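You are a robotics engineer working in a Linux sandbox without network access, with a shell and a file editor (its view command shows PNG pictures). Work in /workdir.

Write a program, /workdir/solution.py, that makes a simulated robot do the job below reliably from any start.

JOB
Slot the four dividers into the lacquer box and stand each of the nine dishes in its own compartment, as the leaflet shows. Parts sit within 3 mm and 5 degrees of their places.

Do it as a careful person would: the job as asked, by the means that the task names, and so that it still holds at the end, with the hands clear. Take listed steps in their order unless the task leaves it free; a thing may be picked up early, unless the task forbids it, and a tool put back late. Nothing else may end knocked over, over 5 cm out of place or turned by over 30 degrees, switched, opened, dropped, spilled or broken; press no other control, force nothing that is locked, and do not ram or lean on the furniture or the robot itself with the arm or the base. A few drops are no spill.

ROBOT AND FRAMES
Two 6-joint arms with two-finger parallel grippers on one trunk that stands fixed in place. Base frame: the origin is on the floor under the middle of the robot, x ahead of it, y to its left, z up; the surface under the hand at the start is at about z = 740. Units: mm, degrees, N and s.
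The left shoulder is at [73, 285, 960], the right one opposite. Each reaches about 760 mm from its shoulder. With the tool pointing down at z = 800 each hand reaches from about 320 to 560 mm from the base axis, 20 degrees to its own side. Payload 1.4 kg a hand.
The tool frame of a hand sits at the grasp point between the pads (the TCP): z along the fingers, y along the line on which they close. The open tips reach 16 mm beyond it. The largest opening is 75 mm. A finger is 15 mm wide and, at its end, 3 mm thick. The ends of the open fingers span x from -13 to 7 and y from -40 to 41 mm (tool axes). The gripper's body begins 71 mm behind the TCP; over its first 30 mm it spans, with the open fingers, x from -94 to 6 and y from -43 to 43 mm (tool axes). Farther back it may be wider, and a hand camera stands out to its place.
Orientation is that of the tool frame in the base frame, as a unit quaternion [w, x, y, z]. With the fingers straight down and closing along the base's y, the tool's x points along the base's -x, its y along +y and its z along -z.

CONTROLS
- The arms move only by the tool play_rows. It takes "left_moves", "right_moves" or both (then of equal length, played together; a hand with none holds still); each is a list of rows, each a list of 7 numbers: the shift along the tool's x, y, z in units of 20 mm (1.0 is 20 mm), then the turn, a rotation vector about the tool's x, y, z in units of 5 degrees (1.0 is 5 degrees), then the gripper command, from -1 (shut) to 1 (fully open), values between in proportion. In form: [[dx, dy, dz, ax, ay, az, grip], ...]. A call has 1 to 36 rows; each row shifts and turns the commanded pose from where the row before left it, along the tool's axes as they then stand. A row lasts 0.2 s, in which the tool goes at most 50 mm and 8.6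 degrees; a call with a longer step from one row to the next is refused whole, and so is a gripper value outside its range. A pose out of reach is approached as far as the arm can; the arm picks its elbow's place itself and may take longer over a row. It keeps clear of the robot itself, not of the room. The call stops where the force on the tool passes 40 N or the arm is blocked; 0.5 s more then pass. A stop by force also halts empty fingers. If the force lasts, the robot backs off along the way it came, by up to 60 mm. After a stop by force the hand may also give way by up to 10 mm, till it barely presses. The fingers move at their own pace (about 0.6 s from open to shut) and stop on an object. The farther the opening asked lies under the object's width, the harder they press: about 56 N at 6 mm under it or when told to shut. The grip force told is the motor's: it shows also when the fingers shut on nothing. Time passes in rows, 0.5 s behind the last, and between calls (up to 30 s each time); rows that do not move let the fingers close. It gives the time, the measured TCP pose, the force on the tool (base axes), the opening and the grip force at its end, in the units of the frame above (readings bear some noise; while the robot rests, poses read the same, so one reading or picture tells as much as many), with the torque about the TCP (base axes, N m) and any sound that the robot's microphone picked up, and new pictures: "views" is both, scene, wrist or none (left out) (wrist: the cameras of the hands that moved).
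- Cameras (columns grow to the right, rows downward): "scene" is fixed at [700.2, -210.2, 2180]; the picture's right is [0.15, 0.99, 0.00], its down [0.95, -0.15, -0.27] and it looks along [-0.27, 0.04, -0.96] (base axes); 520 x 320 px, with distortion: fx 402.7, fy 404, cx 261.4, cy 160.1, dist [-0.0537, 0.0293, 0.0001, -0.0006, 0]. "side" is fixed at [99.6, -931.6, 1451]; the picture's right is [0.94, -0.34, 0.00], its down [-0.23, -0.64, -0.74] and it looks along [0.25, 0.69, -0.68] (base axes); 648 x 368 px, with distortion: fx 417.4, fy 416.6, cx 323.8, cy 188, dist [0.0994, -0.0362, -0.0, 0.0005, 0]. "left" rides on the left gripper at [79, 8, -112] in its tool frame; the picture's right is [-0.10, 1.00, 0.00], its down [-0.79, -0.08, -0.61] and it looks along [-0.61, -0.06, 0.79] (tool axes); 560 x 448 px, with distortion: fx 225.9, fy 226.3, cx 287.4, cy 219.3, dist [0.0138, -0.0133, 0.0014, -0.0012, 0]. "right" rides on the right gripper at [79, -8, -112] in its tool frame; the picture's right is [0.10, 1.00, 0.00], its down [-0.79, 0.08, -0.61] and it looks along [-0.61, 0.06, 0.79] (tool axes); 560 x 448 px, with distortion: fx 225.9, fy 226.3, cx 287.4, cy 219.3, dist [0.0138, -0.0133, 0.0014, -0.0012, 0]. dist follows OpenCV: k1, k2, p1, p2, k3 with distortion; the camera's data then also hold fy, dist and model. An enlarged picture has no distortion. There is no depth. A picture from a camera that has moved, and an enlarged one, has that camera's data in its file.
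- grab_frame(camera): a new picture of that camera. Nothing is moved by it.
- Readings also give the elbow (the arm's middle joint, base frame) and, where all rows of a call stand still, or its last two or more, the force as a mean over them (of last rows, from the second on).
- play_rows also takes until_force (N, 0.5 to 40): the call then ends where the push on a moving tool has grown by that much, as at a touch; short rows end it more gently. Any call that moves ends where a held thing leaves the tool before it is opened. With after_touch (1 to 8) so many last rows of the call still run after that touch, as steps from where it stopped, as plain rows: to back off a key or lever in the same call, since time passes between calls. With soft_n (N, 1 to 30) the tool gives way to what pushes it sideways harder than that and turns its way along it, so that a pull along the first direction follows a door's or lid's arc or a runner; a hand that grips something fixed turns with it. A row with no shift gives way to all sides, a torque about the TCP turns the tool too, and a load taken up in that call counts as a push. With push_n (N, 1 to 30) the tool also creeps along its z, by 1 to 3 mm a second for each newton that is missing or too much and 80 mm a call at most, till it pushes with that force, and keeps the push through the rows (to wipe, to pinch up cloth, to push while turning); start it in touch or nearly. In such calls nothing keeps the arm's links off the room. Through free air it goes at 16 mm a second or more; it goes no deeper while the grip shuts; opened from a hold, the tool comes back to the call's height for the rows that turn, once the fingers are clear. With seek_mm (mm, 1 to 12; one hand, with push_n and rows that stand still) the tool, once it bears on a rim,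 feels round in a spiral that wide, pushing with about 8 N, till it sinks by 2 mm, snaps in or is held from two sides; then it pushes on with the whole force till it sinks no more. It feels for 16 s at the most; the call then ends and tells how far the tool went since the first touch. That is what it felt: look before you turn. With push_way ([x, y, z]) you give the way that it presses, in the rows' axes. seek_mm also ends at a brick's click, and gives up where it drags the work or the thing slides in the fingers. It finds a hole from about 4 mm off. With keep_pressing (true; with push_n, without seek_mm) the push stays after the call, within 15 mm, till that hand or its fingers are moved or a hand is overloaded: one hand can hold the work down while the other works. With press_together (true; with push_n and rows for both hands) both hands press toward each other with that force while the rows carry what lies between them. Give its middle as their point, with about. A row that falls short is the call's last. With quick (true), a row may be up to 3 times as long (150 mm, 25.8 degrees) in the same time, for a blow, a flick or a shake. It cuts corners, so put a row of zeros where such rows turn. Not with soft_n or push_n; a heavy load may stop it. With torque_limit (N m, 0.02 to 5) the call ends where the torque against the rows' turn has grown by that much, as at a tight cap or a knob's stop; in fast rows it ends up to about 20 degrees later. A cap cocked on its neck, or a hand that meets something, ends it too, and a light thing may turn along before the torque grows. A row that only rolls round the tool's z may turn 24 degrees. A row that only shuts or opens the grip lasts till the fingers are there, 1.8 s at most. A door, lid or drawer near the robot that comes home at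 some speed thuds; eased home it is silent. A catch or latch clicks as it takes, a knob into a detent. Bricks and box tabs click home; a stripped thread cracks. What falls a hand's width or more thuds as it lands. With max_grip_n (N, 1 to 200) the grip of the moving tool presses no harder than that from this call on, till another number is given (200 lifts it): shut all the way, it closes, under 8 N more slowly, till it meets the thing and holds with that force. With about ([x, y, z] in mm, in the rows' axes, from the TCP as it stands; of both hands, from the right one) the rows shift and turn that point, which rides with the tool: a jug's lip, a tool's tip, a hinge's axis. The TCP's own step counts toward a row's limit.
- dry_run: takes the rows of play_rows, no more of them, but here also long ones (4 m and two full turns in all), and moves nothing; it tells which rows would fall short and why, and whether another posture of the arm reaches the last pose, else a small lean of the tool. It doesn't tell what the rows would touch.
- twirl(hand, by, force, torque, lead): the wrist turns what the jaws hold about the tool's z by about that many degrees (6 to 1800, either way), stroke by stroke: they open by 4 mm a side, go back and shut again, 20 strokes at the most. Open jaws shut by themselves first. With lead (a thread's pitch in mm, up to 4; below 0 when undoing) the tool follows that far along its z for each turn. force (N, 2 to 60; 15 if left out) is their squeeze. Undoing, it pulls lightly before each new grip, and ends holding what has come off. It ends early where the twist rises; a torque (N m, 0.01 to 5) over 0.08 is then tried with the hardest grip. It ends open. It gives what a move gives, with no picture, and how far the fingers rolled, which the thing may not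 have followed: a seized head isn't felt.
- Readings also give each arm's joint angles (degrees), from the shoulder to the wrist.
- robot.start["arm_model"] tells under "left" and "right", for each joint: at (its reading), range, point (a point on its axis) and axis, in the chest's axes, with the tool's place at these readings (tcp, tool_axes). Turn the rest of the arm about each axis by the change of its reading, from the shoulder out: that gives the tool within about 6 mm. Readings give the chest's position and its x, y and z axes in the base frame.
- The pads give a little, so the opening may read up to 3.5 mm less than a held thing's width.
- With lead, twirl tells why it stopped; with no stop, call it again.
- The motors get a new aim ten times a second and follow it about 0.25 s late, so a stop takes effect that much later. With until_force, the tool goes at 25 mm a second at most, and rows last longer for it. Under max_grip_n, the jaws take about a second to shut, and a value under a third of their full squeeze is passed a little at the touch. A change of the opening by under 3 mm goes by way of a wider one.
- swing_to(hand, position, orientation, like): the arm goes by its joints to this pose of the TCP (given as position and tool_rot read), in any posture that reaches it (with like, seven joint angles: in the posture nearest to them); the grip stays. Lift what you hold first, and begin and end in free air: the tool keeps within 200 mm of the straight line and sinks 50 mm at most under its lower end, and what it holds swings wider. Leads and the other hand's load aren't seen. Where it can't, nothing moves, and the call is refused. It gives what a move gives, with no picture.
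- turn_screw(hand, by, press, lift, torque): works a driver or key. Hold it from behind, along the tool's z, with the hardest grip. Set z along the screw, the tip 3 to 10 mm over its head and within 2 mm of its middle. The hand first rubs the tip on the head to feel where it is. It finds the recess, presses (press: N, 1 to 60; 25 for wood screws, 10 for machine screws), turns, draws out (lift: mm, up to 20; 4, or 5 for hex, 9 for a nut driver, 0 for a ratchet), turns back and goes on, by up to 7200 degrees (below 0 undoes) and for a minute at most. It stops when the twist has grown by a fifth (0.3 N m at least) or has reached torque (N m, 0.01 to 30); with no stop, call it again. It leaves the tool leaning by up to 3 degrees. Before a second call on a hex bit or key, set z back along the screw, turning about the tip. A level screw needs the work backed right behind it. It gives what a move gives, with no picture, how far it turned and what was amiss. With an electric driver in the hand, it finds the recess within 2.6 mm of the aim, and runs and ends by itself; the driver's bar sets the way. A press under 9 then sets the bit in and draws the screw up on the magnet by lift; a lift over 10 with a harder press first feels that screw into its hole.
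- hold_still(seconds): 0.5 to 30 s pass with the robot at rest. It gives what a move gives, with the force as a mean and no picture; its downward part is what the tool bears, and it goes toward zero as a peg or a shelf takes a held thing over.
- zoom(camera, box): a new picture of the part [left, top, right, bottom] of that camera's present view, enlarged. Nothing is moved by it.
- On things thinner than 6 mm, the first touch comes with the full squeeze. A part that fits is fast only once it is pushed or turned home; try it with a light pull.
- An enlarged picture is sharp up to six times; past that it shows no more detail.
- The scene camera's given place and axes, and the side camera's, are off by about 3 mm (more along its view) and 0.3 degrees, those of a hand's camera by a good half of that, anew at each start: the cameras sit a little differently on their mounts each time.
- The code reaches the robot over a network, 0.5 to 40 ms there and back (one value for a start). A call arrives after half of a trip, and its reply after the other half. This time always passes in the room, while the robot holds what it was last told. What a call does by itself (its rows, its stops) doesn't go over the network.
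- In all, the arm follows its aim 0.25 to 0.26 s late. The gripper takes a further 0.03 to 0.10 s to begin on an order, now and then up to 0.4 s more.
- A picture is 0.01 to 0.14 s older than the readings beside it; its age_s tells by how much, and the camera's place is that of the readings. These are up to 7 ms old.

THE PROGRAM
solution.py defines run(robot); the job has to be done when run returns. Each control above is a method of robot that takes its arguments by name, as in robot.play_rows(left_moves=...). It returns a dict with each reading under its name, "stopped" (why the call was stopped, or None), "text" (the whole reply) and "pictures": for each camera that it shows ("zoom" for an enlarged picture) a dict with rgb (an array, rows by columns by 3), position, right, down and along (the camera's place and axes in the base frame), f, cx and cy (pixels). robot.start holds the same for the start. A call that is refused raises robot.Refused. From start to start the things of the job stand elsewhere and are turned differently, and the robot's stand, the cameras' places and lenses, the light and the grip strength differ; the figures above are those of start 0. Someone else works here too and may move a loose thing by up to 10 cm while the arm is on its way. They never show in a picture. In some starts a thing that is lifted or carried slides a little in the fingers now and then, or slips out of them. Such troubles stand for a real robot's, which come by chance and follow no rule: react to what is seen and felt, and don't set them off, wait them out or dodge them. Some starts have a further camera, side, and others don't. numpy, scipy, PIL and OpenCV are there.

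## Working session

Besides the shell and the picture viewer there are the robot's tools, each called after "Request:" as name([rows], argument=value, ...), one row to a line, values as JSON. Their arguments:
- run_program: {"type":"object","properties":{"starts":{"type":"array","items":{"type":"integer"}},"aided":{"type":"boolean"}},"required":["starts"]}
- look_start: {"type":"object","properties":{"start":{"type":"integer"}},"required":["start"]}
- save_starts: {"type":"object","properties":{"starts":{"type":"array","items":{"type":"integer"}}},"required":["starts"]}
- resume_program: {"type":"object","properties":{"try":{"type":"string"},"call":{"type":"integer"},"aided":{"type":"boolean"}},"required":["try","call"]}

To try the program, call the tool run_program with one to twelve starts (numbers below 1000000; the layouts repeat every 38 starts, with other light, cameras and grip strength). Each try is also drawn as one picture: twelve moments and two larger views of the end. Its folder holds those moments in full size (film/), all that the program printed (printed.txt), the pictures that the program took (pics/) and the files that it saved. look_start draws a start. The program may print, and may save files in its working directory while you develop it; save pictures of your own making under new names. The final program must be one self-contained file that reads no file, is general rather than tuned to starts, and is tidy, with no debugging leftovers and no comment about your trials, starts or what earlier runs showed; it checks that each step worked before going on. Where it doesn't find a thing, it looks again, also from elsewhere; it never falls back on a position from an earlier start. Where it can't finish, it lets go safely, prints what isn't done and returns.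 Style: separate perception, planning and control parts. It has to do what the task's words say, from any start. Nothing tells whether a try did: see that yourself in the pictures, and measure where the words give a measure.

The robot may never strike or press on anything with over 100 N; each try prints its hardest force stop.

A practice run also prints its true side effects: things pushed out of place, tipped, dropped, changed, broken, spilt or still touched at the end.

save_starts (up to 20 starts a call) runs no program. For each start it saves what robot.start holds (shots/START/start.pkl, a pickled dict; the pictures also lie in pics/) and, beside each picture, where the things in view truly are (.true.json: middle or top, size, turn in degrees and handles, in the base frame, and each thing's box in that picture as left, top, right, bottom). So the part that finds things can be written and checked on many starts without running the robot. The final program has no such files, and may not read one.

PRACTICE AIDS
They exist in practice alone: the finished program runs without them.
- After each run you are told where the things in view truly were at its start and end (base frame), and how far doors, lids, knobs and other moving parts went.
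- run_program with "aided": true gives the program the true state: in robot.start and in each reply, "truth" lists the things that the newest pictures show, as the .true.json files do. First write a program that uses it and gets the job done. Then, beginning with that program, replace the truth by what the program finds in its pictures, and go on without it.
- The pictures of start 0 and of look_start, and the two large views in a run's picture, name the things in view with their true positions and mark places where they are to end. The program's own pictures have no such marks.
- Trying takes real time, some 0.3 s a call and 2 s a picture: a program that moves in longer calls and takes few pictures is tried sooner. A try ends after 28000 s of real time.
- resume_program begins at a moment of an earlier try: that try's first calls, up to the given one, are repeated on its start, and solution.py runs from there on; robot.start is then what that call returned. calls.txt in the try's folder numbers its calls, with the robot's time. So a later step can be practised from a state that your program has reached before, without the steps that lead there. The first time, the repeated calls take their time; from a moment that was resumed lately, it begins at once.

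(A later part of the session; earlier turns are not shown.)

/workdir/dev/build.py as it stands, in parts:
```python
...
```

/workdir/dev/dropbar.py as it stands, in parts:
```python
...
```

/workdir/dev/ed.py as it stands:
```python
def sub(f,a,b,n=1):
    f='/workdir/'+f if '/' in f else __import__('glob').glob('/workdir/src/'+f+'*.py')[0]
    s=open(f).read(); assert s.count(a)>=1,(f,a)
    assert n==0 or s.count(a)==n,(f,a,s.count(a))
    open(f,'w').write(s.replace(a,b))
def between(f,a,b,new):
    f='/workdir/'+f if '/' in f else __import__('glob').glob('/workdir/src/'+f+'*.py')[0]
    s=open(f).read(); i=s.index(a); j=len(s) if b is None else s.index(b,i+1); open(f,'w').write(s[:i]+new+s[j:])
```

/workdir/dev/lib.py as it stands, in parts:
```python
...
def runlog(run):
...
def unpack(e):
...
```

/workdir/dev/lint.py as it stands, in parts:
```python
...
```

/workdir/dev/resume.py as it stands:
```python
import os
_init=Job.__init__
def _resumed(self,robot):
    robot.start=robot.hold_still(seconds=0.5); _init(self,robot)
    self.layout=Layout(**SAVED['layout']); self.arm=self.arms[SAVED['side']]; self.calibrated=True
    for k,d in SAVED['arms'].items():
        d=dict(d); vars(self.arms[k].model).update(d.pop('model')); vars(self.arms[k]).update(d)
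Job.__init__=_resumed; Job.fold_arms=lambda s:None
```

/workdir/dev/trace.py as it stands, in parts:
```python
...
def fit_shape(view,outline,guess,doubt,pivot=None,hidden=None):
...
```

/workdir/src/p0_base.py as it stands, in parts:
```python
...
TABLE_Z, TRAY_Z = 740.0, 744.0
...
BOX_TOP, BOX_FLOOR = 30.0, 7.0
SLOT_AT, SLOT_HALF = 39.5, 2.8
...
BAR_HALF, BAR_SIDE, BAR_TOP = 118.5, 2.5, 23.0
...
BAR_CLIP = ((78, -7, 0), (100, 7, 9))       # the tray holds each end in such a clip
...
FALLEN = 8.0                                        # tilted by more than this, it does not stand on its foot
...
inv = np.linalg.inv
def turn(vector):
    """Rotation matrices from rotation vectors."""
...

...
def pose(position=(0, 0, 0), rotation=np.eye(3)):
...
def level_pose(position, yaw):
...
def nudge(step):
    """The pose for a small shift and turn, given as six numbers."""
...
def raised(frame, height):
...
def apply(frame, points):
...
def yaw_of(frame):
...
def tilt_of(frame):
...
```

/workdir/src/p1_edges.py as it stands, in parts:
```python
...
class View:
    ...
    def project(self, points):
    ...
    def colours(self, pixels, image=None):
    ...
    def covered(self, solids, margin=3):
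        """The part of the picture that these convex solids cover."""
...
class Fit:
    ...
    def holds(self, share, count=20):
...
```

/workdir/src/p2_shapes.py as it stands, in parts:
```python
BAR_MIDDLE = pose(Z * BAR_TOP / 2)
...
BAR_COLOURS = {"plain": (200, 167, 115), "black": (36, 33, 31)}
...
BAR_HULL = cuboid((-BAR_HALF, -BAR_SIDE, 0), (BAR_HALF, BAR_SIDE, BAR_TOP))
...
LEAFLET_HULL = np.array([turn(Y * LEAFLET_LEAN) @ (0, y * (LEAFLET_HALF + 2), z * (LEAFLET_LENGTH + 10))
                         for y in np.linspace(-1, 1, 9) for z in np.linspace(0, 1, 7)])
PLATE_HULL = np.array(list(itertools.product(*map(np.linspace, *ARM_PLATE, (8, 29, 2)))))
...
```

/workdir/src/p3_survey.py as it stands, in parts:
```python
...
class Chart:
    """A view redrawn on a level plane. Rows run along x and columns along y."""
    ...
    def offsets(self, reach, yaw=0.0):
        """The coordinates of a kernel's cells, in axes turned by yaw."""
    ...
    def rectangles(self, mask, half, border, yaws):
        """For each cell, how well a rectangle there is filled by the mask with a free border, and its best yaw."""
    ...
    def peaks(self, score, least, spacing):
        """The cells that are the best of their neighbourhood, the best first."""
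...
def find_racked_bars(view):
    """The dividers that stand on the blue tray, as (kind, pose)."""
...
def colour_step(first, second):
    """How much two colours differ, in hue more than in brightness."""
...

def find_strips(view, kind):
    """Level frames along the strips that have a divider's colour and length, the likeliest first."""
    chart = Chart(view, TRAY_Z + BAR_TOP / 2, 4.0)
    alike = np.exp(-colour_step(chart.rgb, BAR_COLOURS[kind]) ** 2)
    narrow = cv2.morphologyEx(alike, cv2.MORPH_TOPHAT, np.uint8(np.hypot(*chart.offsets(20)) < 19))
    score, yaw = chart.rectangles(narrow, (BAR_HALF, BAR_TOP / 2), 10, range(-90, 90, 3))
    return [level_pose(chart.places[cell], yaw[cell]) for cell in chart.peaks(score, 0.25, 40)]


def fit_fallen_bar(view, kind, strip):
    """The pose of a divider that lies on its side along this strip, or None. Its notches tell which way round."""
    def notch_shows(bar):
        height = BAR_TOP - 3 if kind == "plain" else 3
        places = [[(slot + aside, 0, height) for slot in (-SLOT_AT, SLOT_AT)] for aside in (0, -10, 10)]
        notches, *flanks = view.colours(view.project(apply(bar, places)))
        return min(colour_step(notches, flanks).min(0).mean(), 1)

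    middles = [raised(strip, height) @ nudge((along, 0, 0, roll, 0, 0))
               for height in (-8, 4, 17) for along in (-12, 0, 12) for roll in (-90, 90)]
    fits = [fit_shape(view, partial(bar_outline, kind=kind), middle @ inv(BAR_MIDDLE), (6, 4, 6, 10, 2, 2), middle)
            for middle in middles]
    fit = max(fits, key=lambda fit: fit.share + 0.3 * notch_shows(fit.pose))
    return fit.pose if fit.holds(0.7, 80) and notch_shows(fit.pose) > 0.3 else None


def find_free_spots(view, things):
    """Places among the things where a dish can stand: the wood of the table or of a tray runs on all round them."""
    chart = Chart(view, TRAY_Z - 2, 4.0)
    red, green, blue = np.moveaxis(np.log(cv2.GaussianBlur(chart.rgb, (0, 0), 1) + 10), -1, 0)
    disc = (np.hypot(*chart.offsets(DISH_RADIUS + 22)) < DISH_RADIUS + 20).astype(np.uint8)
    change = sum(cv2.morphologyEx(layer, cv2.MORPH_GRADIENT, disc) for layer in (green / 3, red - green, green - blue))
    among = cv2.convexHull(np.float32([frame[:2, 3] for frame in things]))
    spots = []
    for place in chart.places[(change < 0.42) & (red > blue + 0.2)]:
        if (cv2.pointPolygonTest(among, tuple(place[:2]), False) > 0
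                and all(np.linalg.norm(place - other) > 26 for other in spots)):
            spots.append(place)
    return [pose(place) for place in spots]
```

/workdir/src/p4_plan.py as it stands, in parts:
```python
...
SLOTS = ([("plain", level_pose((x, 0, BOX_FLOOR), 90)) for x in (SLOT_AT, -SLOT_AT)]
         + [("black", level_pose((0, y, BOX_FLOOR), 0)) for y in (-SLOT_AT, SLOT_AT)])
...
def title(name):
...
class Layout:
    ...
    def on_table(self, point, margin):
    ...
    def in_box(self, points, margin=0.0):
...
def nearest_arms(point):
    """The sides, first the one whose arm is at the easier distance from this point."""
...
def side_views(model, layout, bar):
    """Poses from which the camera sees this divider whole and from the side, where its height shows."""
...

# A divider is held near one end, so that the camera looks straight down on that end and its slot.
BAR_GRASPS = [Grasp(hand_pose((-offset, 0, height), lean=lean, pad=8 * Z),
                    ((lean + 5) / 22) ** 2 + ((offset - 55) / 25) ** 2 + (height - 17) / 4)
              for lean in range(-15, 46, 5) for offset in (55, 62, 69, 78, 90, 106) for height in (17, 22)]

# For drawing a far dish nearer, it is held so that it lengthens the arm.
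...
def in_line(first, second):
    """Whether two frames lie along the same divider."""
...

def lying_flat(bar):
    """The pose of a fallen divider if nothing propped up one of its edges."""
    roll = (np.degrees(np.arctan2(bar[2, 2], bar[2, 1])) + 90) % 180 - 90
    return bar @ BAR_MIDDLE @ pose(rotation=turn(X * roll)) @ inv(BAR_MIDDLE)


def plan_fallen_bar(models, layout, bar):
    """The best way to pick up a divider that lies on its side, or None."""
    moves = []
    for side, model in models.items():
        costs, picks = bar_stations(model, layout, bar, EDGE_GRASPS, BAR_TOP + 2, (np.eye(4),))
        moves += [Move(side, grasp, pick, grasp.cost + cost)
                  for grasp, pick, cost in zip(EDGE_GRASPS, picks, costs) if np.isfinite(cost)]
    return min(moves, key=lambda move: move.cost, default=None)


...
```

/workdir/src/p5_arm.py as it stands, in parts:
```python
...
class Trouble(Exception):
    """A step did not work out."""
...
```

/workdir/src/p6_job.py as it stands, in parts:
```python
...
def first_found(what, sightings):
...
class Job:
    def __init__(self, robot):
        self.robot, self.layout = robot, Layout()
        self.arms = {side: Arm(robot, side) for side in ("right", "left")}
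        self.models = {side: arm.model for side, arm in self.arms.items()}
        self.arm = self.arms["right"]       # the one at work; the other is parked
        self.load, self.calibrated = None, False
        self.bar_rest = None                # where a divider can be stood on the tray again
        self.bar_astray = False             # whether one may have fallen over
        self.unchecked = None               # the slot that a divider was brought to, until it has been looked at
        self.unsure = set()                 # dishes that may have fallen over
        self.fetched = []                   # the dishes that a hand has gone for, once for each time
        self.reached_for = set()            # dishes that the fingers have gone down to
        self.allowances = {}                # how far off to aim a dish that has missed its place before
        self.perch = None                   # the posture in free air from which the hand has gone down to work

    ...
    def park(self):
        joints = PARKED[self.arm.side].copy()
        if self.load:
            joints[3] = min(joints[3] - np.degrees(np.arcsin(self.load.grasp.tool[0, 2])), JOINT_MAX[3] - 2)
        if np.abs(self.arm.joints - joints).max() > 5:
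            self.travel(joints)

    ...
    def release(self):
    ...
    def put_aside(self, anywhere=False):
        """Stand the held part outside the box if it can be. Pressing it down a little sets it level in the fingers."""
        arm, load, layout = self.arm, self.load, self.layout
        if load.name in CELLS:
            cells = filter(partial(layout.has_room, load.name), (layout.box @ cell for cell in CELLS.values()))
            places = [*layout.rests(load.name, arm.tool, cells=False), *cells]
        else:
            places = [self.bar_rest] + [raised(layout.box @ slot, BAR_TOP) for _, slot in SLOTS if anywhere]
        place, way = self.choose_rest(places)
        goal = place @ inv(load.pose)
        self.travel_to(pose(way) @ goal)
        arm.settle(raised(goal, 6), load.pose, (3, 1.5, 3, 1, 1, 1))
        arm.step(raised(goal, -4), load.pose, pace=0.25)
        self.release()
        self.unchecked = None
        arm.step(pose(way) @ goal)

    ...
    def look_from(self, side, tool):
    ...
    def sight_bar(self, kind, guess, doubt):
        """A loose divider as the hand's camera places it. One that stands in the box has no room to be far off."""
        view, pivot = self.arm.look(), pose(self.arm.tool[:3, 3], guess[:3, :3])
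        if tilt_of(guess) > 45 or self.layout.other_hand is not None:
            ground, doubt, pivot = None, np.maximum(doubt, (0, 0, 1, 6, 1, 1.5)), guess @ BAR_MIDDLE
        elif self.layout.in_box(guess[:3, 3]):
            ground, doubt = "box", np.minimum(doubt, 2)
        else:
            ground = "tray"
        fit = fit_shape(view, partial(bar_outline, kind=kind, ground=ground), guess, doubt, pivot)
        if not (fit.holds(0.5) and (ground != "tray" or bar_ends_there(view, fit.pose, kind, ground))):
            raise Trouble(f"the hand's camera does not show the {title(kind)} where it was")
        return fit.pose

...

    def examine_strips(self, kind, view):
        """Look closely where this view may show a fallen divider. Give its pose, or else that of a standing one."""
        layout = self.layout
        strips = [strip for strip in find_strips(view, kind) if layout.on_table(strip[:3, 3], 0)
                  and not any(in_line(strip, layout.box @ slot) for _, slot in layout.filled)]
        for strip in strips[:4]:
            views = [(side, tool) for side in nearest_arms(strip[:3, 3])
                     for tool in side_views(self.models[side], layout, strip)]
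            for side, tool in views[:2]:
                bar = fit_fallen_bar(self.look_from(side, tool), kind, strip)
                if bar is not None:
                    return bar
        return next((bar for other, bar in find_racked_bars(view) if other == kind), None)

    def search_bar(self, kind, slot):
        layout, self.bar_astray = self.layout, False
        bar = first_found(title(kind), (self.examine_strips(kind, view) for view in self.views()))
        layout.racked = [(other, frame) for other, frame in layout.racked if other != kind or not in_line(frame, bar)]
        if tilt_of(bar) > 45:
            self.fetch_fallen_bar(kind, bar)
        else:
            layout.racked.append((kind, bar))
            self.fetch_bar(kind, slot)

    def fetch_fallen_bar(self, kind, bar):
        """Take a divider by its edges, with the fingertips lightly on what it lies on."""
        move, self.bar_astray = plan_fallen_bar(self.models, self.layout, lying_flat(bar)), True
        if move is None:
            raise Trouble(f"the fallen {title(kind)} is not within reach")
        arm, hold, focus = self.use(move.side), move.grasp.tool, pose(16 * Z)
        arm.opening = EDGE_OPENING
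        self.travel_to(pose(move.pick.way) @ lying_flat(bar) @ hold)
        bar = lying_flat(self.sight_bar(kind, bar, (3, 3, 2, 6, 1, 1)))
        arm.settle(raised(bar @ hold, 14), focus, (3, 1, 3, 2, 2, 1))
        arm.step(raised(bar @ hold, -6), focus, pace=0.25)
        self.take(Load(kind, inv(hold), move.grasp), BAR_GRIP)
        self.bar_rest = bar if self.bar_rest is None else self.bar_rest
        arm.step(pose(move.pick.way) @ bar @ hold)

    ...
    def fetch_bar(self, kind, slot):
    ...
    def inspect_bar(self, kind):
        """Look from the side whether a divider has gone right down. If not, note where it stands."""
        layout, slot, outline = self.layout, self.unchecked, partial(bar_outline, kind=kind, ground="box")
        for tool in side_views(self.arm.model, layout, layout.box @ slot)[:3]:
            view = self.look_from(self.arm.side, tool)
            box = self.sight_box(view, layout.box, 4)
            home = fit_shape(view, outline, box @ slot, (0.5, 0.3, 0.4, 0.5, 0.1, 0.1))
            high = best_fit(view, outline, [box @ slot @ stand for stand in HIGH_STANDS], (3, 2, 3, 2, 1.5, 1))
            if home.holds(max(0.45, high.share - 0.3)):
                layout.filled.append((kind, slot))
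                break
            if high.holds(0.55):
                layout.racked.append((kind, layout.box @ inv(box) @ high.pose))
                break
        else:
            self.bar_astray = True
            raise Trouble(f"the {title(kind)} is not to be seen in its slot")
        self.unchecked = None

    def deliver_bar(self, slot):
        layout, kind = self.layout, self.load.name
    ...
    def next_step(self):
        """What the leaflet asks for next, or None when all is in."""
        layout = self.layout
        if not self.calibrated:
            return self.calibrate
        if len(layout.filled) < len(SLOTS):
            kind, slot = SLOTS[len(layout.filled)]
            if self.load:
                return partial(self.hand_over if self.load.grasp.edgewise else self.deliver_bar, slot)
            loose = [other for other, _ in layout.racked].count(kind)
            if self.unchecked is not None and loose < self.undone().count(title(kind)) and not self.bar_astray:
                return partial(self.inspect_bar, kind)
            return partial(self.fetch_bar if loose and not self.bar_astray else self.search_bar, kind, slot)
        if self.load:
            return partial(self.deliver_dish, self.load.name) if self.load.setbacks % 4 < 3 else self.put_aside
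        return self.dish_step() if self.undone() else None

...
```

```bash
cd /workdir/dev; cat > /tmp/e.py <<'EOF'
from ed import *
sub('p4','''# A divider is held near one end, so that the camera looks straight down on that end and its slot.
''','''# A divider is held near one end, so that the camera looks straight down on that end and its slot; by a clip, high up.
''')
sub('p4','''              for lean in range(-15, 46, 5) for offset in (55, 62, 69, 78, 90, 106) for height in (17, 22)]''',
'''              for lean in range(-15, 46, 5) for offset in (55, 62, 69, 78, 90, 106)
              for height in ((17, 22) if offset < BAR_CLIP[0][0] else (22,))]''')
between('p3','def find_strips','def find_free_spots','''def find_strips(view, kind):
    """Level frames along the strips that have a divider's colour and length, the likeliest first."""
    chart = Chart(view, TRAY_Z + BAR_TOP / 2, 3.0)
    alike = np.exp(-colour_step(chart.rgb, BAR_COLOURS[kind]) ** 2)
    narrow = cv2.morphologyEx(alike, cv2.MORPH_TOPHAT, np.uint8(np.hypot(*chart.offsets(20)) < 19))
    strips = []
    for half_width in (BAR_TOP / 2, 4):
        score, yaw = chart.rectangles(narrow, (BAR_HALF, half_width), 10, range(-90, 90, 2))
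        strips += [level_pose(chart.places[cell], yaw[cell]) for cell in chart.peaks(score, 0.25, 24)]
    return strips


def fit_stray_bar(view, kind, strip):
    """The pose of a divider that lies or stands along this strip, or None. Its notches tell which way round."""
    def notch_shows(bar):
        height = BAR_TOP - 3 if kind == "plain" else 3
        places = [[(slot + aside, 0, height) for slot in (-SLOT_AT, SLOT_AT)] for aside in (0, -10, 10)]
        notches, *flanks = view.colours(view.project(apply(bar, places)))
        return min(colour_step(notches, flanks).min(0).mean(), 1)

    middles = [raised(strip, height) @ nudge((along, 0, 0, roll, 0, 0))
               for roll, heights in ((-90, (-8, 4, 17)), (90, (-8, 4, 17)), (0, (0, 13, 26)))
               for height in heights for along in (-12, 0, 12)]
    fits = [fit_shape(view, partial(bar_outline, kind=kind), middle @ inv(BAR_MIDDLE), (6, 4, 6, 10, 2, 2), middle)
            for middle in middles]
    fits = [fit for fit in fits if apply(fit.pose, BAR_HULL)[:, 2].min() > TABLE_Z - 4] or fits
    if DEBUG:
        for f in sorted(fits, key=lambda fit: -(fit.share + 0.3 * notch_shows(fit.pose)))[:3]: print('    %.2f/%d %.2f'%(f.share,f.count,notch_shows(f.pose)),(f.pose@BAR_MIDDLE)[:3,3],round(tilt_of(f.pose)))
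    fit = max(fits, key=lambda fit: fit.share + 0.3 * notch_shows(fit.pose))
    return fit.pose if fit.holds(0.7, 80) and notch_shows(fit.pose) > 0.3 else None


''')
sub('p6','fit_fallen_bar','fit_stray_bar')
EOF
PYTHONPATH=. python3 /tmp/e.py; grep -n BAR_HULL ../src/p0_base.py ../src/p2_shapes.py; cat > t117.py <<'EOF'
from lib import *
import lib,re
lib.DEBUG=True
for run in ('052_start0','052_start2','052_start3','052_start15'):
    L=runlog(run); n=0
    for line in open(f'/workdir/runs/{run}/printed.txt'):
        m=re.match(r' FALLEN #(\d+) (\w+) \[(.*?)\] (-?\d+)',line)
        if m and n<9:
            n+=1; i=int(m[1]); strip=level_pose(np.array(m[3].split(),float),int(m[4])); print(run,line[:130].strip())
            if run=='052_start15' and n in(5,6,7,8): continue
            if run=='052_start3' and n>4: continue
            r=fit_stray_bar(unpack(L[i]),m[2],strip)
L=runlog('052_start3'); e=L[112]; v=unpack(e); v.hidden|=v.covered([PLATE_HULL,apply(e['leaflet'],LEAFLET_HULL)],0)
t=time.time(); S=find_strips(v,'black'); print(time.time()-t,[(*s[:2,3].astype(int).tolist(),round(yaw_of(s))) for s in S])
EOF
python3 t117.py
```

```text
../src/p2_shapes.py:157:BAR_HULL = cuboid((-BAR_HALF, -BAR_SIDE, 0), (BAR_HALF, BAR_SIDE, BAR_TOP))
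052_start0 FALLEN #26 plain [444.  152.  755.5] -57 (array([445.39, 150.33, 766.52]), np.float64(-57.0), 112)
    0.96/264 0.92 [445.41 150.3  766.52] 112
    0.96/264 0.90 [445.41 150.34 766.49] 112
    0.98/266 0.81 [445.58 150.55 765.96] 112
052_start2 FALLEN #40 plain [496.  152.  755.5] -36 (array([493.41, 145.91, 769.87]), np.float64(-38.3), 104)
    0.98/180 0.89 [494.24 148.02 765.49] 102
    0.96/195 0.70 [495.14 150.55 760.34] 99
    0.99/172 0.47 [493.32 145.51 770.62] 104
052_start3 FALLEN #45 plain [484.  164.  755.5] -57 (array([490.16, 153.74, 772.26]), np.float64(-56.8), 93)
    0.99/159 0.86 [490.18 153.75 772.21] 92
    0.99/159 0.84 [490.03 153.59 772.62] 93
    0.97/223 0.80 [493.48 156.33 764.03] 58
052_start3 FALLEN #80 black [468.  256.  755.5] 0 None
    0.94/226 0.37 [467.93 255.37 754.26] 1
    0.94/219 0.39 [467.72 255.74 753.49] 1
    0.94/223 0.38 [467.85 255.49 754.  ] 1
052_start3 FALLEN #81 black [468.  256.  755.5] 0 None
    0.99/224 0.44 [466.78 258.   750.51] 1
    0.99/224 0.44 [466.7  257.92 750.33] 1
    0.99/224 0.45 [466.91 258.19 750.89] 1
052_start3 FALLEN #100 black [732.  304.  755.5] 51 None
    0.44/229 0.06 [738.01 316.54 748.26] 79
    0.43/194 0.06 [732.59 304.89 759.88] 94
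    0.43/199 0.06 [735.92 318.21 747.6 ] 101
052_start3 FALLEN #105 black [232.  224.  755.5] 75 None
052_start3 FALLEN #106 black [232.  224.  755.5] 75 None
052_start3 FALLEN #125 black [240.  248.  755.5] 75 None
052_start3 FALLEN #126 black [240.  248.  755.5] 75 None
052_start3 FALLEN #141 black [740.  312.  755.5] 51 None
052_start15 FALLEN #55 black [360.  324.  755.5] -6 None
    0.94/235 0.30 [356.84 319.07 753.16] 1
    0.94/233 0.30 [356.81 319.11 753.06] 1
    0.94/239 0.30 [356.93 318.88 753.55] 1
052_start15 FALLEN #56 black [360.  324.  755.5] -6 (array([359.31, 318.95, 747.04]), np.float64(-4.4), 104)
    0.97/188 0.94 [356.42 321.35 750.78] 9
    0.97/188 0.90 [357.06 323.5  754.93] 7
    0.94/176 0.88 [356.65 320.58 754.68] 5
052_start15 FALLEN #60 black [360.  332.  755.5] -3 None
    0.94/231 0.32 [358.21 325.01 753.92] 1
    0.94/229 0.32 [358.18 325.03 753.88] 1
    0.94/231 0.31 [358.04 325.31 753.31] 1
052_start15 FALLEN #61 black [360.  332.  755.5] -3 (array([358.89, 322.61, 740.55]), np.float64(-3.9), 104)
    0.89/219 0.88 [356.86 326.45 750.91] 2
    0.88/219 0.90 [356.99 326.59 751.22] 2
    0.89/219 0.86 [356.78 326.37 750.76] 2
052_start15 FALLEN #64 black [360.  332.  755.5] -3 None
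052_start15 FALLEN #65 black [360.  332.  755.5] -3 (array([359.34, 324.76, 746.47]), np.float64(-3.9), 111)
052_start15 FALLEN #69 black [360.  336.  755.5] -3 None
052_start15 FALLEN #70 black [360.  336.  755.5] -3 (array([359.44, 330.05, 745.91]), np.float64(-4.2), 109)
052_start15 FALLEN #74 black [360.  344.  755.5] -3 None
    0.96/235 0.28 [358.54 336.85 753.57] 1
    0.95/239 0.28 [358.62 336.73 753.85] 1
    0.95/233 0.28 [358.49 336.95 753.4 ] 1
3.7384352684020996 [(135, -336, -90), (135, -228, -90), (135, 345, -90), (135, 147, -90), (444, 111, 2), (630, 276, -90), (435, -24, 4), (393, -27, 4)]
```

```bash
cd /workdir; for s in 2 3 15; do grep -B16 'TROUBLE.*not to be seen in its slot' runs/052_start$s/printed.txt | grep ' bar ' | awk '{printf "%s %s; ",$1,$4} END{print ""}' | cut -c1-420; done; python3 - <<'EOF'
import glob,re
sh=[]
for f in glob.glob('/workdir/runs/04[4-9]*/printed.txt')+glob.glob('/workdir/runs/05[01]*/printed.txt'):
    t=open(f).read().split('\n')
    for i,l in enumerate(t):
        if l.startswith('INSPECT_BAR'):
            b=[x for x in t[i+1:i+14] if ' bar ' in x][:4]
            if len(b)==4: s=[float(x.split()[3].split('/')[0]) for x in b]; sh.append((s[0],max(s[1:]),l.split()[1],f.split('/')[3]))
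sh.sort(); print(len(sh),sh[:14])
EOF
```

```text
#35 0.01/266; #35 0.14/250; #35 0.04/227; #35 0.06/205; #36 0.07/244; #36 0.30/218; #36 0.08/205; #36 0.30/203; #37 0.04/172; #37 0.10/177; #37 0.06/162; #37 0.07/162; 
#40 0.01/234; #40 0.15/213; #40 0.09/191; #40 0.10/188; #41 0.01/173; #41 0.11/186; #41 0.02/158; #41 0.01/150; #42 0.09/230; #42 0.23/211; #42 0.17/200; #42 0.20/211; #75 0.04/177; #75 0.14/154; #75 0.13/161; #75 0.11/148; #76 0.03/125; #76 0.11/107; #76 0.14/121; #76 0.21/117; #77 0.02/131; #77 0.05/120; #77 0.02/113; #77 0.06/107; 
#80 0.05/181; #80 0.20/170; #80 0.13/163; #80 0.11/160; #81 0.05/123; #81 0.11/105; #81 0.13/117; #81 0.23/115; #82 0.08/145; #82 0.10/142; #82 0.10/129; #82 0.05/114; 
238 [(0.21, 0.82, 'plain', '047_start144'), (0.27, 0.78, 'black', '045_start129'), (0.3, 0.82, 'black', '051_start167'), (0.65, 0.73, 'black', '051_start186'), (0.65, 0.75, 'black', '045_start135'), (0.65, 0.78, 'black', '050_start186'), (0.67, 0.75, 'black', '047_start149'), (0.69, 0.76, 'black', '049_start156'), (0.69, 0.77, 'black', '045_start130'), (0.69, 0.79, 'black', '047_start152'), (0.69, 0.8, 'black', '045_start131'), (0.7, 0.74, 'black', '044_start110'), (0.7, 0.78, 'black', '044_start34'), (0.7, 0.78, 'black', '045_start127')]
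```

```bash
cd /workdir/dev; cat > /tmp/e.py <<'EOF'
from ed import *
sub('p3','''    if DEBUG:
        for f in sorted(fits, key=lambda fit: -(fit.share + 0.3 * notch_shows(fit.pose)))[:3]: print('    %.2f/%d %.2f'%(f.share,f.count,notch_shows(f.pose)),(f.pose@BAR_MIDDLE)[:3,3],round(tilt_of(f.pose)))
''','')
sub('p3','for along in (-12, 0, 12)]','for along in range(-28, 29, 14)]')
between('p4','def lying_flat','def plan_fallen_bar','''def squared(bar):
    """The pose of a divider if it lay flat or stood straight."""
    roll = (np.degrees(np.arctan2(bar[2, 2], bar[2, 1])) + 45) % 90 - 45
    return bar @ BAR_MIDDLE @ pose(rotation=turn(X * roll)) @ inv(BAR_MIDDLE)


''')
sub('p6','lying_flat','squared',3)
between('p6','''        if tilt_of(guess) > 45 or self.layout.other_hand''','''        fit = fit_shape(view, partial(bar_outline, kind=kind, ground=ground), guess, doubt, pivot)''','''        standing, height = tilt_of(guess) < 45, guess[2, 3] - TABLE_Z
        if standing and height < BOX_TOP + 10 and self.layout.in_box(guess[:3, 3]):
            ground, doubt = "box", np.minimum(doubt, 2)
        elif standing and height < 14:
            ground = "tray"
        else:
            ground, doubt, pivot = None, np.maximum(doubt, (0, 0, 1, 6, 1, 1.5)), guess @ BAR_MIDDLE
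''')
between('p6','    def examine_strips','    def fetch_fallen_bar','''    def examine_strips(self, kind, view):
        """Look closely at each place where this view may show a loose divider, and give its pose if it is there."""
        layout, strips = self.layout, []
        seated = [layout.box @ slot for _, slot in layout.filled]
        for strip in find_strips(view, kind):
            if layout.on_table(strip[:3, 3], 0) and not any(in_line(strip, other) for other in seated + strips):
                strips.append(strip)
        for strip in strips[:4]:
            views = [(side, tool) for side in nearest_arms(strip[:3, 3])
                     for tool in side_views(self.models[side], layout, strip)]
            for side, tool in views[:2]:
                bar = fit_stray_bar(self.look_from(side, tool), kind, strip)
                if bar is not None:
                    return bar
        return next((bar for other, bar in find_racked_bars(view) if other == kind), None)

    def search_bar(self, kind, slot):
        layout, self.bar_astray = self.layout, False
        bar = first_found(title(kind), (self.examine_strips(kind, view) for view in self.views()))
        layout.racked = [(other, frame) for other, frame in layout.racked if other != kind or not in_line(frame, bar)]
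        if tilt_of(bar) > 45:
            self.fetch_fallen_bar(kind, bar)
        else:
            layout.racked.append((kind, squared(bar)))
            self.fetch_bar(kind, slot)

''')
sub('p6','''        self.release()
        self.unchecked = None
''','''        self.release()
''')
sub('p6','''        else:
            self.bar_astray = True
            raise Trouble(f"the {title(kind)} is not to be seen in its slot")
        self.unchecked = None
''','''        self.unchecked = None
''')
between('p6','''            loose = [other for other, _ in layout.racked].count(kind)''','''        if self.load:
            return partial(self.deliver_dish''','''            if self.unchecked is not None:
                return partial(self.inspect_bar, kind)
            at_hand = kind in dict(layout.racked) and not self.bar_astray
            return partial(self.fetch_bar if at_hand else self.search_bar, kind, slot)
''')
EOF
PYTHONPATH=. python3 /tmp/e.py; sed -i 's/fit_fallen_bar/fit_stray_bar/g' trace.py; cd ..; python3 dev/build.py; python3 dev/lint.py | tail -3; grep -n 'bar_astray' src/p6_job.py
```

```text
unused local fetch_bar slot
undefined set() unused {'run'}
attrs used once [] long lines 0
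27:        self.bar_astray = False             # whether one may have fallen over
261:        layout, self.bar_astray = self.layout, False
272:        move, self.bar_astray = plan_fallen_bar(self.models, self.layout, squared(bar)), True
311:        layout, self.bar_astray = self.layout, True
351:        self.bar_astray = False
622:            at_hand = kind in dict(layout.racked) and not self.bar_astray
```

```bash
cd /workdir/dev; cat > /tmp/e.py <<'EOF'
from ed import *
sub('p6','''                break
        self.unchecked = None
''','''                break
        else:
            self.bar_astray = len(layout.racked) + len(layout.filled) < len(SLOTS)
        self.unchecked = None
''')
sub('p6','''        for strip in strips[:4]:
''','''        for strip in sorted(strips, key=lambda strip: any(in_line(strip, bar) for _, bar in layout.racked))[:4]:
''')
EOF
PYTHONPATH=. python3 /tmp/e.py; cd ..; python3 dev/build.py; python3 dev/lint.py | tail -3; cat >> dev/dropbar.py <<'EOF'
MOST_IDLE_STEPS=16
EOF
cp -r src dev/src_bak_0420; python3 dev/build.py trace dropbar
```

```text
unused local fetch_bar slot
undefined set() unused {'run'}
attrs used once [] long lines 0
```

Request:
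run_program(starts=[0,3,17,22,39,42], aided=true)

```text
start 0: the program ran to its end; ended at 797 s after 456 calls; force stops 0; side effects: none; picture: runs/053_start0/film.png
truly, at the start (base frame, mm): lacquer box middle [368.0, -85.0, 755.0], turned -87.0 degrees; plain divider middle [404.0, 218.0, 755.0], turned 3.0 degrees; black divider middle [402.0, 268.0, 755.0], turned 3.0 degrees; plain divider middle [410.0, 118.0, 755.0], turned 3.0 degrees; black divider middle [407.0, 168.0, 755.0], turned 3.0 degrees; black bean dish middle [461.0, -459.0, 764.0], turned 179.0 degrees; egg roll dish middle [547.0, -387.0, 764.0], turned 151.0 degrees; kelp roll dish middle [230.0, -384.0, 762.0], turned 112.0 degrees; fish cake dish middle [550.0, -140.0, 760.0], turned -166.0 degrees; prawn dish middle [315.0, -293.0, 764.0], turned 58.0 degrees; chestnut dish middle [320.0, -578.0, 760.0], turned -109.0 degrees; lotus root dish middle [334.0, -401.0, 764.0], turned 23.0 degrees; salmon roe dish middle [536.0, -471.0, 764.0], turned 57.0 degrees; carrot dish middle [429.0, -387.0, 764.0], turned -113.0 degrees; divider tray middle [406.0, 193.0, 746.0], turned -87.0 degrees; serving tray middle [415.0, -375.0, 746.0], turned -90.0 degrees
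truly, at the end (base frame, mm): lacquer box middle [368.0, -85.0, 755.0], turned -87.0 degrees; plain divider middle [408.0, -83.0, 758.0], turned 93.0 degrees; black divider middle [366.0, -46.0, 758.0], turned 3.0 degrees; plain divider middle [329.0, -87.0, 758.0], turned -87.0 degrees; black divider middle [369.0, -125.0, 758.0], turned 3.0 degrees; black bean dish middle [461.0, -459.0, 764.0], turned 179.0 degrees; egg roll dish middle [547.0, -387.0, 764.0], turned 151.0 degrees; kelp roll dish middle [230.0, -384.0, 762.0], turned 112.0 degrees; fish cake dish middle [550.0, -140.0, 760.0], turned -166.0 degrees; prawn dish middle [315.0, -293.0, 764.0], turned 58.0 degrees; chestnut dish middle [320.0, -578.0, 760.0], turned -109.0 degrees; lotus root dish middle [334.0, -401.0, 764.0], turned 23.0 degrees; salmon roe dish middle [536.0, -471.0, 764.0], turned 57.0 degrees; carrot dish middle [429.0, -387.0, 764.0], turned -113.0 degrees; divider tray middle [406.0, 193.0, 746.0], turned -87.0 degrees

start 3: the program ran to its end; ended at 2079 s after 889 calls; force stops 0; side effects: none; picture: runs/053_start3/film.png
truly, at the start (base frame, mm): lacquer box middle [415.0, 1.0, 755.0], turned -87.0 degrees; plain divider middle [465.0, 310.0, 755.0], turned 0.0 degrees; black divider middle [465.0, 360.0, 755.0], turned 0.0 degrees; plain divider middle [465.0, 210.0, 755.0], turned 0.0 degrees; black divider middle [465.0, 260.0, 755.0], turned 0.0 degrees; black bean dish middle [563.0, -436.0, 760.0], turned 100.0 degrees; egg roll dish middle [732.0, -266.0, 760.0], turned -129.0 degrees; kelp roll dish middle [348.0, -274.0, 764.0], turned -16.0 degrees; fish cake dish middle [553.0, -290.0, 764.0], turned -40.0 degrees; prawn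 dish middle [348.0, -192.0, 764.0], turned 58.0 degrees; chestnut dish middle [476.0, -448.0, 760.0], turned 53.0 degrees; lotus root dish middle [463.0, -248.0, 764.0], turned -166.0 degrees; salmon roe dish middle [595.0, -40.0, 760.0], turned 117.0 degrees; carrot dish middle [363.0, -480.0, 760.0], turned 106.0 degrees; serving tray middle [448.0, -274.0, 746.0], turned -90.0 degrees; divider tray middle [465.0, 285.0, 746.0], turned -90.0 degrees
truly, at the end (base frame, mm): lacquer box middle [407.0, 4.0, 755.0], turned -73.0 degrees; plain divider middle [370.0, -7.0, 758.0], turned 107.0 degrees; black divider middle [525.0, 81.0, 770.0], turned 27.0 degrees; plain divider middle [445.0, 16.0, 758.0], turned -73.0 degrees; black divider middle [419.0, -33.0, 758.0], turned 17.0 degrees; black bean dish middle [563.0, -436.0, 760.0], turned 100.0 degrees; egg roll dish middle [732.0, -266.0, 760.0], turned -129.0 degrees; kelp roll dish middle [348.0, -274.0, 764.0], turned -16.0 degrees; fish cake dish middle [553.0, -290.0, 764.0], turned -40.0 degrees; prawn dish middle [348.0, -192.0, 764.0], turned 58.0 degrees; chestnut dish middle [476.0, -448.0, 760.0], turned 53.0 degrees; lotus root dish middle [463.0, -248.0, 764.0], turned -166.0 degrees; salmon roe dish middle [595.0, -40.0, 760.0], turned 117.0 degrees; carrot dish middle [363.0, -480.0, 760.0], turned 106.0 degrees; divider tray middle [465.0, 287.0, 746.0], turned -90.0 degrees

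start 17: the program ran to its end; ended at 825 s after 458 calls; force stops 0; side effects: none; picture: runs/053_start17/film.png
truly, at the start (base frame, mm): lacquer box middle [461.0, 48.0, 755.0], turned -87.0 degrees; plain divider middle [511.0, 368.0, 755.0], turned -8.0 degrees; black divider middle [518.0, 418.0, 755.0], turned -8.0 degrees; plain divider middle [498.0, 269.0, 755.0], turned -8.0 degrees; black divider middle [505.0, 319.0, 755.0], turned -8.0 degrees; black bean dish middle [491.0, -275.0, 764.0], turned 148.0 degrees; egg roll dish middle [649.0, 1.0, 760.0], turned 107.0 degrees; kelp roll dish middle [609.0, -405.0, 760.0], turned -163.0 degrees; fish cake dish middle [700.0, -252.0, 762.0], turned -42.0 degrees; prawn dish middle [330.0, -302.0, 762.0], turned 96.0 degrees; chestnut dish middle [598.0, -300.0, 764.0], turned 28.0 degrees; lotus root dish middle [403.0, -193.0, 764.0], turned 116.0 degrees; salmon roe dish middle [615.0, -193.0, 764.0], turned 93.0 degrees; carrot dish middle [474.0, -139.0, 764.0], turned 64.0 degrees; serving tray middle [515.0, -225.0, 746.0], turned -90.0 degrees; divider tray middle [508.0, 343.0, 746.0], turned -98.0 degrees
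truly, at the end (base frame, mm): lacquer box middle [461.0, 48.0, 755.0], turned -87.0 degrees; plain divider middle [421.0, 45.0, 758.0], turned -87.0 degrees; black divider middle [462.0, 8.0, 758.0], turned 3.0 degrees; plain divider middle [500.0, 50.0, 758.0], turned -87.0 degrees; black divider middle [517.0, 146.0, 781.0], turned -4.0 degrees; black bean dish middle [491.0, -275.0, 764.0], turned 148.0 degrees; egg roll dish middle [649.0, 1.0, 760.0], turned 107.0 degrees; kelp roll dish middle [609.0, -405.0, 760.0], turned -163.0 degrees; fish cake dish middle [700.0, -252.0, 762.0], turned -42.0 degrees; prawn dish middle [330.0, -302.0, 762.0], turned 96.0 degrees; chestnut dish middle [598.0, -300.0, 764.0], turned 28.0 degrees; lotus root dish middle [403.0, -193.0, 764.0], turned 116.0 degrees; salmon roe dish middle [615.0, -193.0, 764.0], turned 93.0 degrees; carrot dish middle [474.0, -139.0, 764.0], turned 64.0 degrees; divider tray middle [508.0, 344.0, 746.0], turned -98.0 degrees

start 22: the program ran to its end; ended at 765 s after 464 calls; force stops 0; side effects: none; picture: runs/053_start22/film.png
truly, at the start (base frame, mm): lacquer box middle [532.0, 0.0, 755.0], turned -90.0 degrees; plain divider middle [565.0, 310.0, 755.0], turned 0.0 degrees; black divider middle [565.0, 360.0, 755.0], turned 0.0 degrees; plain divider middle [565.0, 210.0, 755.0], turned 0.0 degrees; black divider middle [565.0, 260.0, 755.0], turned 0.0 degrees; black bean dish middle [604.0, -471.0, 760.0], turned 4.0 degrees; egg roll dish middle [665.0, -193.0, 764.0], turned -53.0 degrees; kelp roll dish middle [465.0, -275.0, 764.0], turned -16.0 degrees; fish cake dish middle [692.0, -477.0, 760.0], turned 93.0 degrees; prawn dish middle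 [456.0, -178.0, 764.0], turned -156.0 degrees; chestnut dish middle [483.0, -351.0, 764.0], turned 87.0 degrees; lotus root dish middle [380.0, -297.0, 762.0], turned 175.0 degrees; salmon roe dish middle [477.0, -444.0, 760.0], turned -12.0 degrees; carrot dish middle [579.0, -284.0, 764.0], turned -100.0 degrees; serving tray middle [565.0, -275.0, 746.0], turned -90.0 degrees; divider tray middle [565.0, 285.0, 746.0], turned -90.0 degrees
truly, at the end (base frame, mm): lacquer box middle [558.0, 51.0, 762.0], turned -90.0 degrees; plain divider middle [598.0, 51.0, 766.0], turned -90.0 degrees; black divider middle [575.0, 331.0, 755.0], turned -4.0 degrees; plain divider middle [576.0, 202.0, 746.0], turned -3.0 degrees; black divider middle [568.0, 231.0, 755.0], turned -4.0 degrees; black bean dish middle [604.0, -471.0, 760.0], turned 4.0 degrees; egg roll dish middle [665.0, -193.0, 764.0], turned -53.0 degrees; kelp roll dish middle [465.0, -275.0, 764.0], turned -16.0 degrees; fish cake dish middle [692.0, -477.0, 760.0], turned 93.0 degrees; prawn dish middle [456.0, -178.0, 764.0], turned -156.0 degrees; chestnut dish middle [483.0, -351.0, 764.0], turned 87.0 degrees; lotus root dish middle [380.0, -297.0, 762.0], turned 175.0 degrees; salmon roe dish middle [477.0, -444.0, 760.0], turned -12.0 degrees; carrot dish middle [579.0, -284.0, 764.0], turned -100.0 degrees

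start 39: the program ran to its end; ended at 918 s after 493 calls; force stops 1, the hardest at 40 N; side effects: none; picture: runs/053_start39/film.png
truly, at the start (base frame, mm): lacquer box middle [370.0, -55.0, 755.0], turned -91.0 degrees; plain divider middle [397.0, 266.0, 755.0], turned 0.0 degrees; black divider middle [398.0, 316.0, 755.0], turned 0.0 degrees; plain divider middle [397.0, 166.0, 755.0], turned 0.0 degrees; black divider middle [397.0, 216.0, 755.0], turned 0.0 degrees; black bean dish middle [415.0, -407.0, 764.0], turned -90.0 degrees; egg roll dish middle [230.0, -235.0, 762.0], turned 172.0 degrees; kelp roll dish middle [457.0, -228.0, 764.0], turned 99.0 degrees; fish cake dish middle [563.0, -546.0, 760.0], turned 111.0 degrees; prawn dish middle [555.0, -117.0, 760.0], turned -99.0 degrees; chestnut dish middle [545.0, -296.0, 764.0], turned -169.0 degrees; lotus root dish middle [323.0, -346.0, 764.0], turned 138.0 degrees; salmon roe dish middle [712.0, -446.0, 760.0], turned 60.0 degrees; carrot dish middle [436.0, -330.0, 764.0], turned -45.0 degrees; serving tray middle [415.0, -325.0, 746.0], turned -90.0 degrees; divider tray middle [397.0, 241.0, 746.0], turned -90.0 degrees
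truly, at the end (base frame, mm): lacquer box middle [370.0, -58.0, 755.0], turned -91.0 degrees; plain divider middle [410.0, -58.0, 758.0], turned -91.0 degrees; black divider middle [398.0, 316.0, 755.0], turned 0.0 degrees; plain divider middle [402.0, 90.0, 742.0], turned -7.0 degrees; black divider middle [397.0, 216.0, 755.0], turned 0.0 degrees; black bean dish middle [414.0, -409.0, 764.0], turned -90.0 degrees; egg roll dish middle [230.0, -235.0, 760.0], turned 172.0 degrees; kelp roll dish middle [495.0, -260.0, 764.0], turned 104.0 degrees; fish cake dish middle [563.0, -546.0, 760.0], turned 111.0 degrees; prawn dish middle [555.0, -117.0, 760.0], turned -99.0 degrees; chestnut dish middle [545.0, -298.0, 764.0], turned -169.0 degrees; lotus root dish middle [322.0, -348.0, 764.0], turned 138.0 degrees; salmon roe dish middle [712.0, -446.0, 760.0], turned 60.0 degrees; carrot dish middle [377.0, -371.0, 764.0], turned -31.0 degrees; divider tray middle [397.0, 241.0, 746.0], turned -90.0 degrees

start 42: the program ran to its end; ended at 603 s after 343 calls; force stops 0; side effects: osechi black2 is still touched; picture: runs/053_start42/film.png
truly, at the start (base frame, mm): lacquer box middle [315.0, -43.0, 755.0], turned -95.0 degrees; plain divider middle [365.0, 260.0, 755.0], turned 0.0 degrees; black divider middle [365.0, 310.0, 755.0], turned 0.0 degrees; plain divider middle [365.0, 160.0, 755.0], turned 0.0 degrees; black divider middle [365.0, 210.0, 755.0], turned 0.0 degrees; black bean dish middle [365.0, -407.0, 764.0], turned -90.0 degrees; egg roll dish middle [483.0, -358.0, 764.0], turned 23.0 degrees; kelp roll dish middle [229.0, -547.0, 760.0], turned 80.0 degrees; fish cake dish middle [354.0, -339.0, 764.0],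 turned 6.0 degrees; prawn dish middle [265.0, -243.0, 764.0], turned 58.0 degrees; chestnut dish middle [544.0, -541.0, 760.0], turned 93.0 degrees; lotus root dish middle [265.0, -407.0, 764.0], turned 132.0 degrees; salmon roe dish middle [399.0, -239.0, 764.0], turned 35.0 degrees; carrot dish middle [432.0, -545.0, 760.0], turned -23.0 degrees; serving tray middle [365.0, -325.0, 746.0], turned -90.0 degrees; divider tray middle [365.0, 235.0, 746.0], turned -90.0 degrees
truly, at the end (base frame, mm): lacquer box middle [315.0, -43.0, 755.0], turned -95.0 degrees; plain divider middle [355.0, -46.0, 758.0], turned -95.0 degrees; black divider middle [312.0, -82.0, 758.0], turned -5.0 degrees; plain divider middle [276.0, -39.0, 758.0], turned -95.0 degrees; black divider middle [170.0, 444.0, 978.0], turned 58.0 degrees; black bean dish middle [365.0, -407.0, 764.0], turned -90.0 degrees; egg roll dish middle [483.0, -358.0, 764.0], turned 23.0 degrees; kelp roll dish middle [229.0, -547.0, 760.0], turned 80.0 degrees; fish cake dish middle [354.0, -339.0, 764.0], turned 6.0 degrees; prawn dish middle [265.0, -243.0, 764.0], turned 58.0 degrees; chestnut dish middle [544.0, -541.0, 760.0], turned 93.0 degrees; lotus root dish middle [265.0, -407.0, 764.0], turned 132.0 degrees; salmon roe dish middle [399.0, -239.0, 764.0], turned 35.0 degrees; carrot dish middle [432.0, -545.0, 760.0], turned -23.0 degrees; divider tray middle [365.0, 235.0, 746.0], turned -90.0 degrees; serving tray middle [365.0, -325.0, 746.0], turned -90.0 degrees
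truly, parts that move: gift box left front ear turns from 90 (shut) to 0 (open) degrees: -0 at the start, -0 to -0 on the way, -0 at the end; gift box front wall turns from 90 (shut) to 0 (open) degrees: 0 at the start, 0 to 0 on the way, 0 at the end
```

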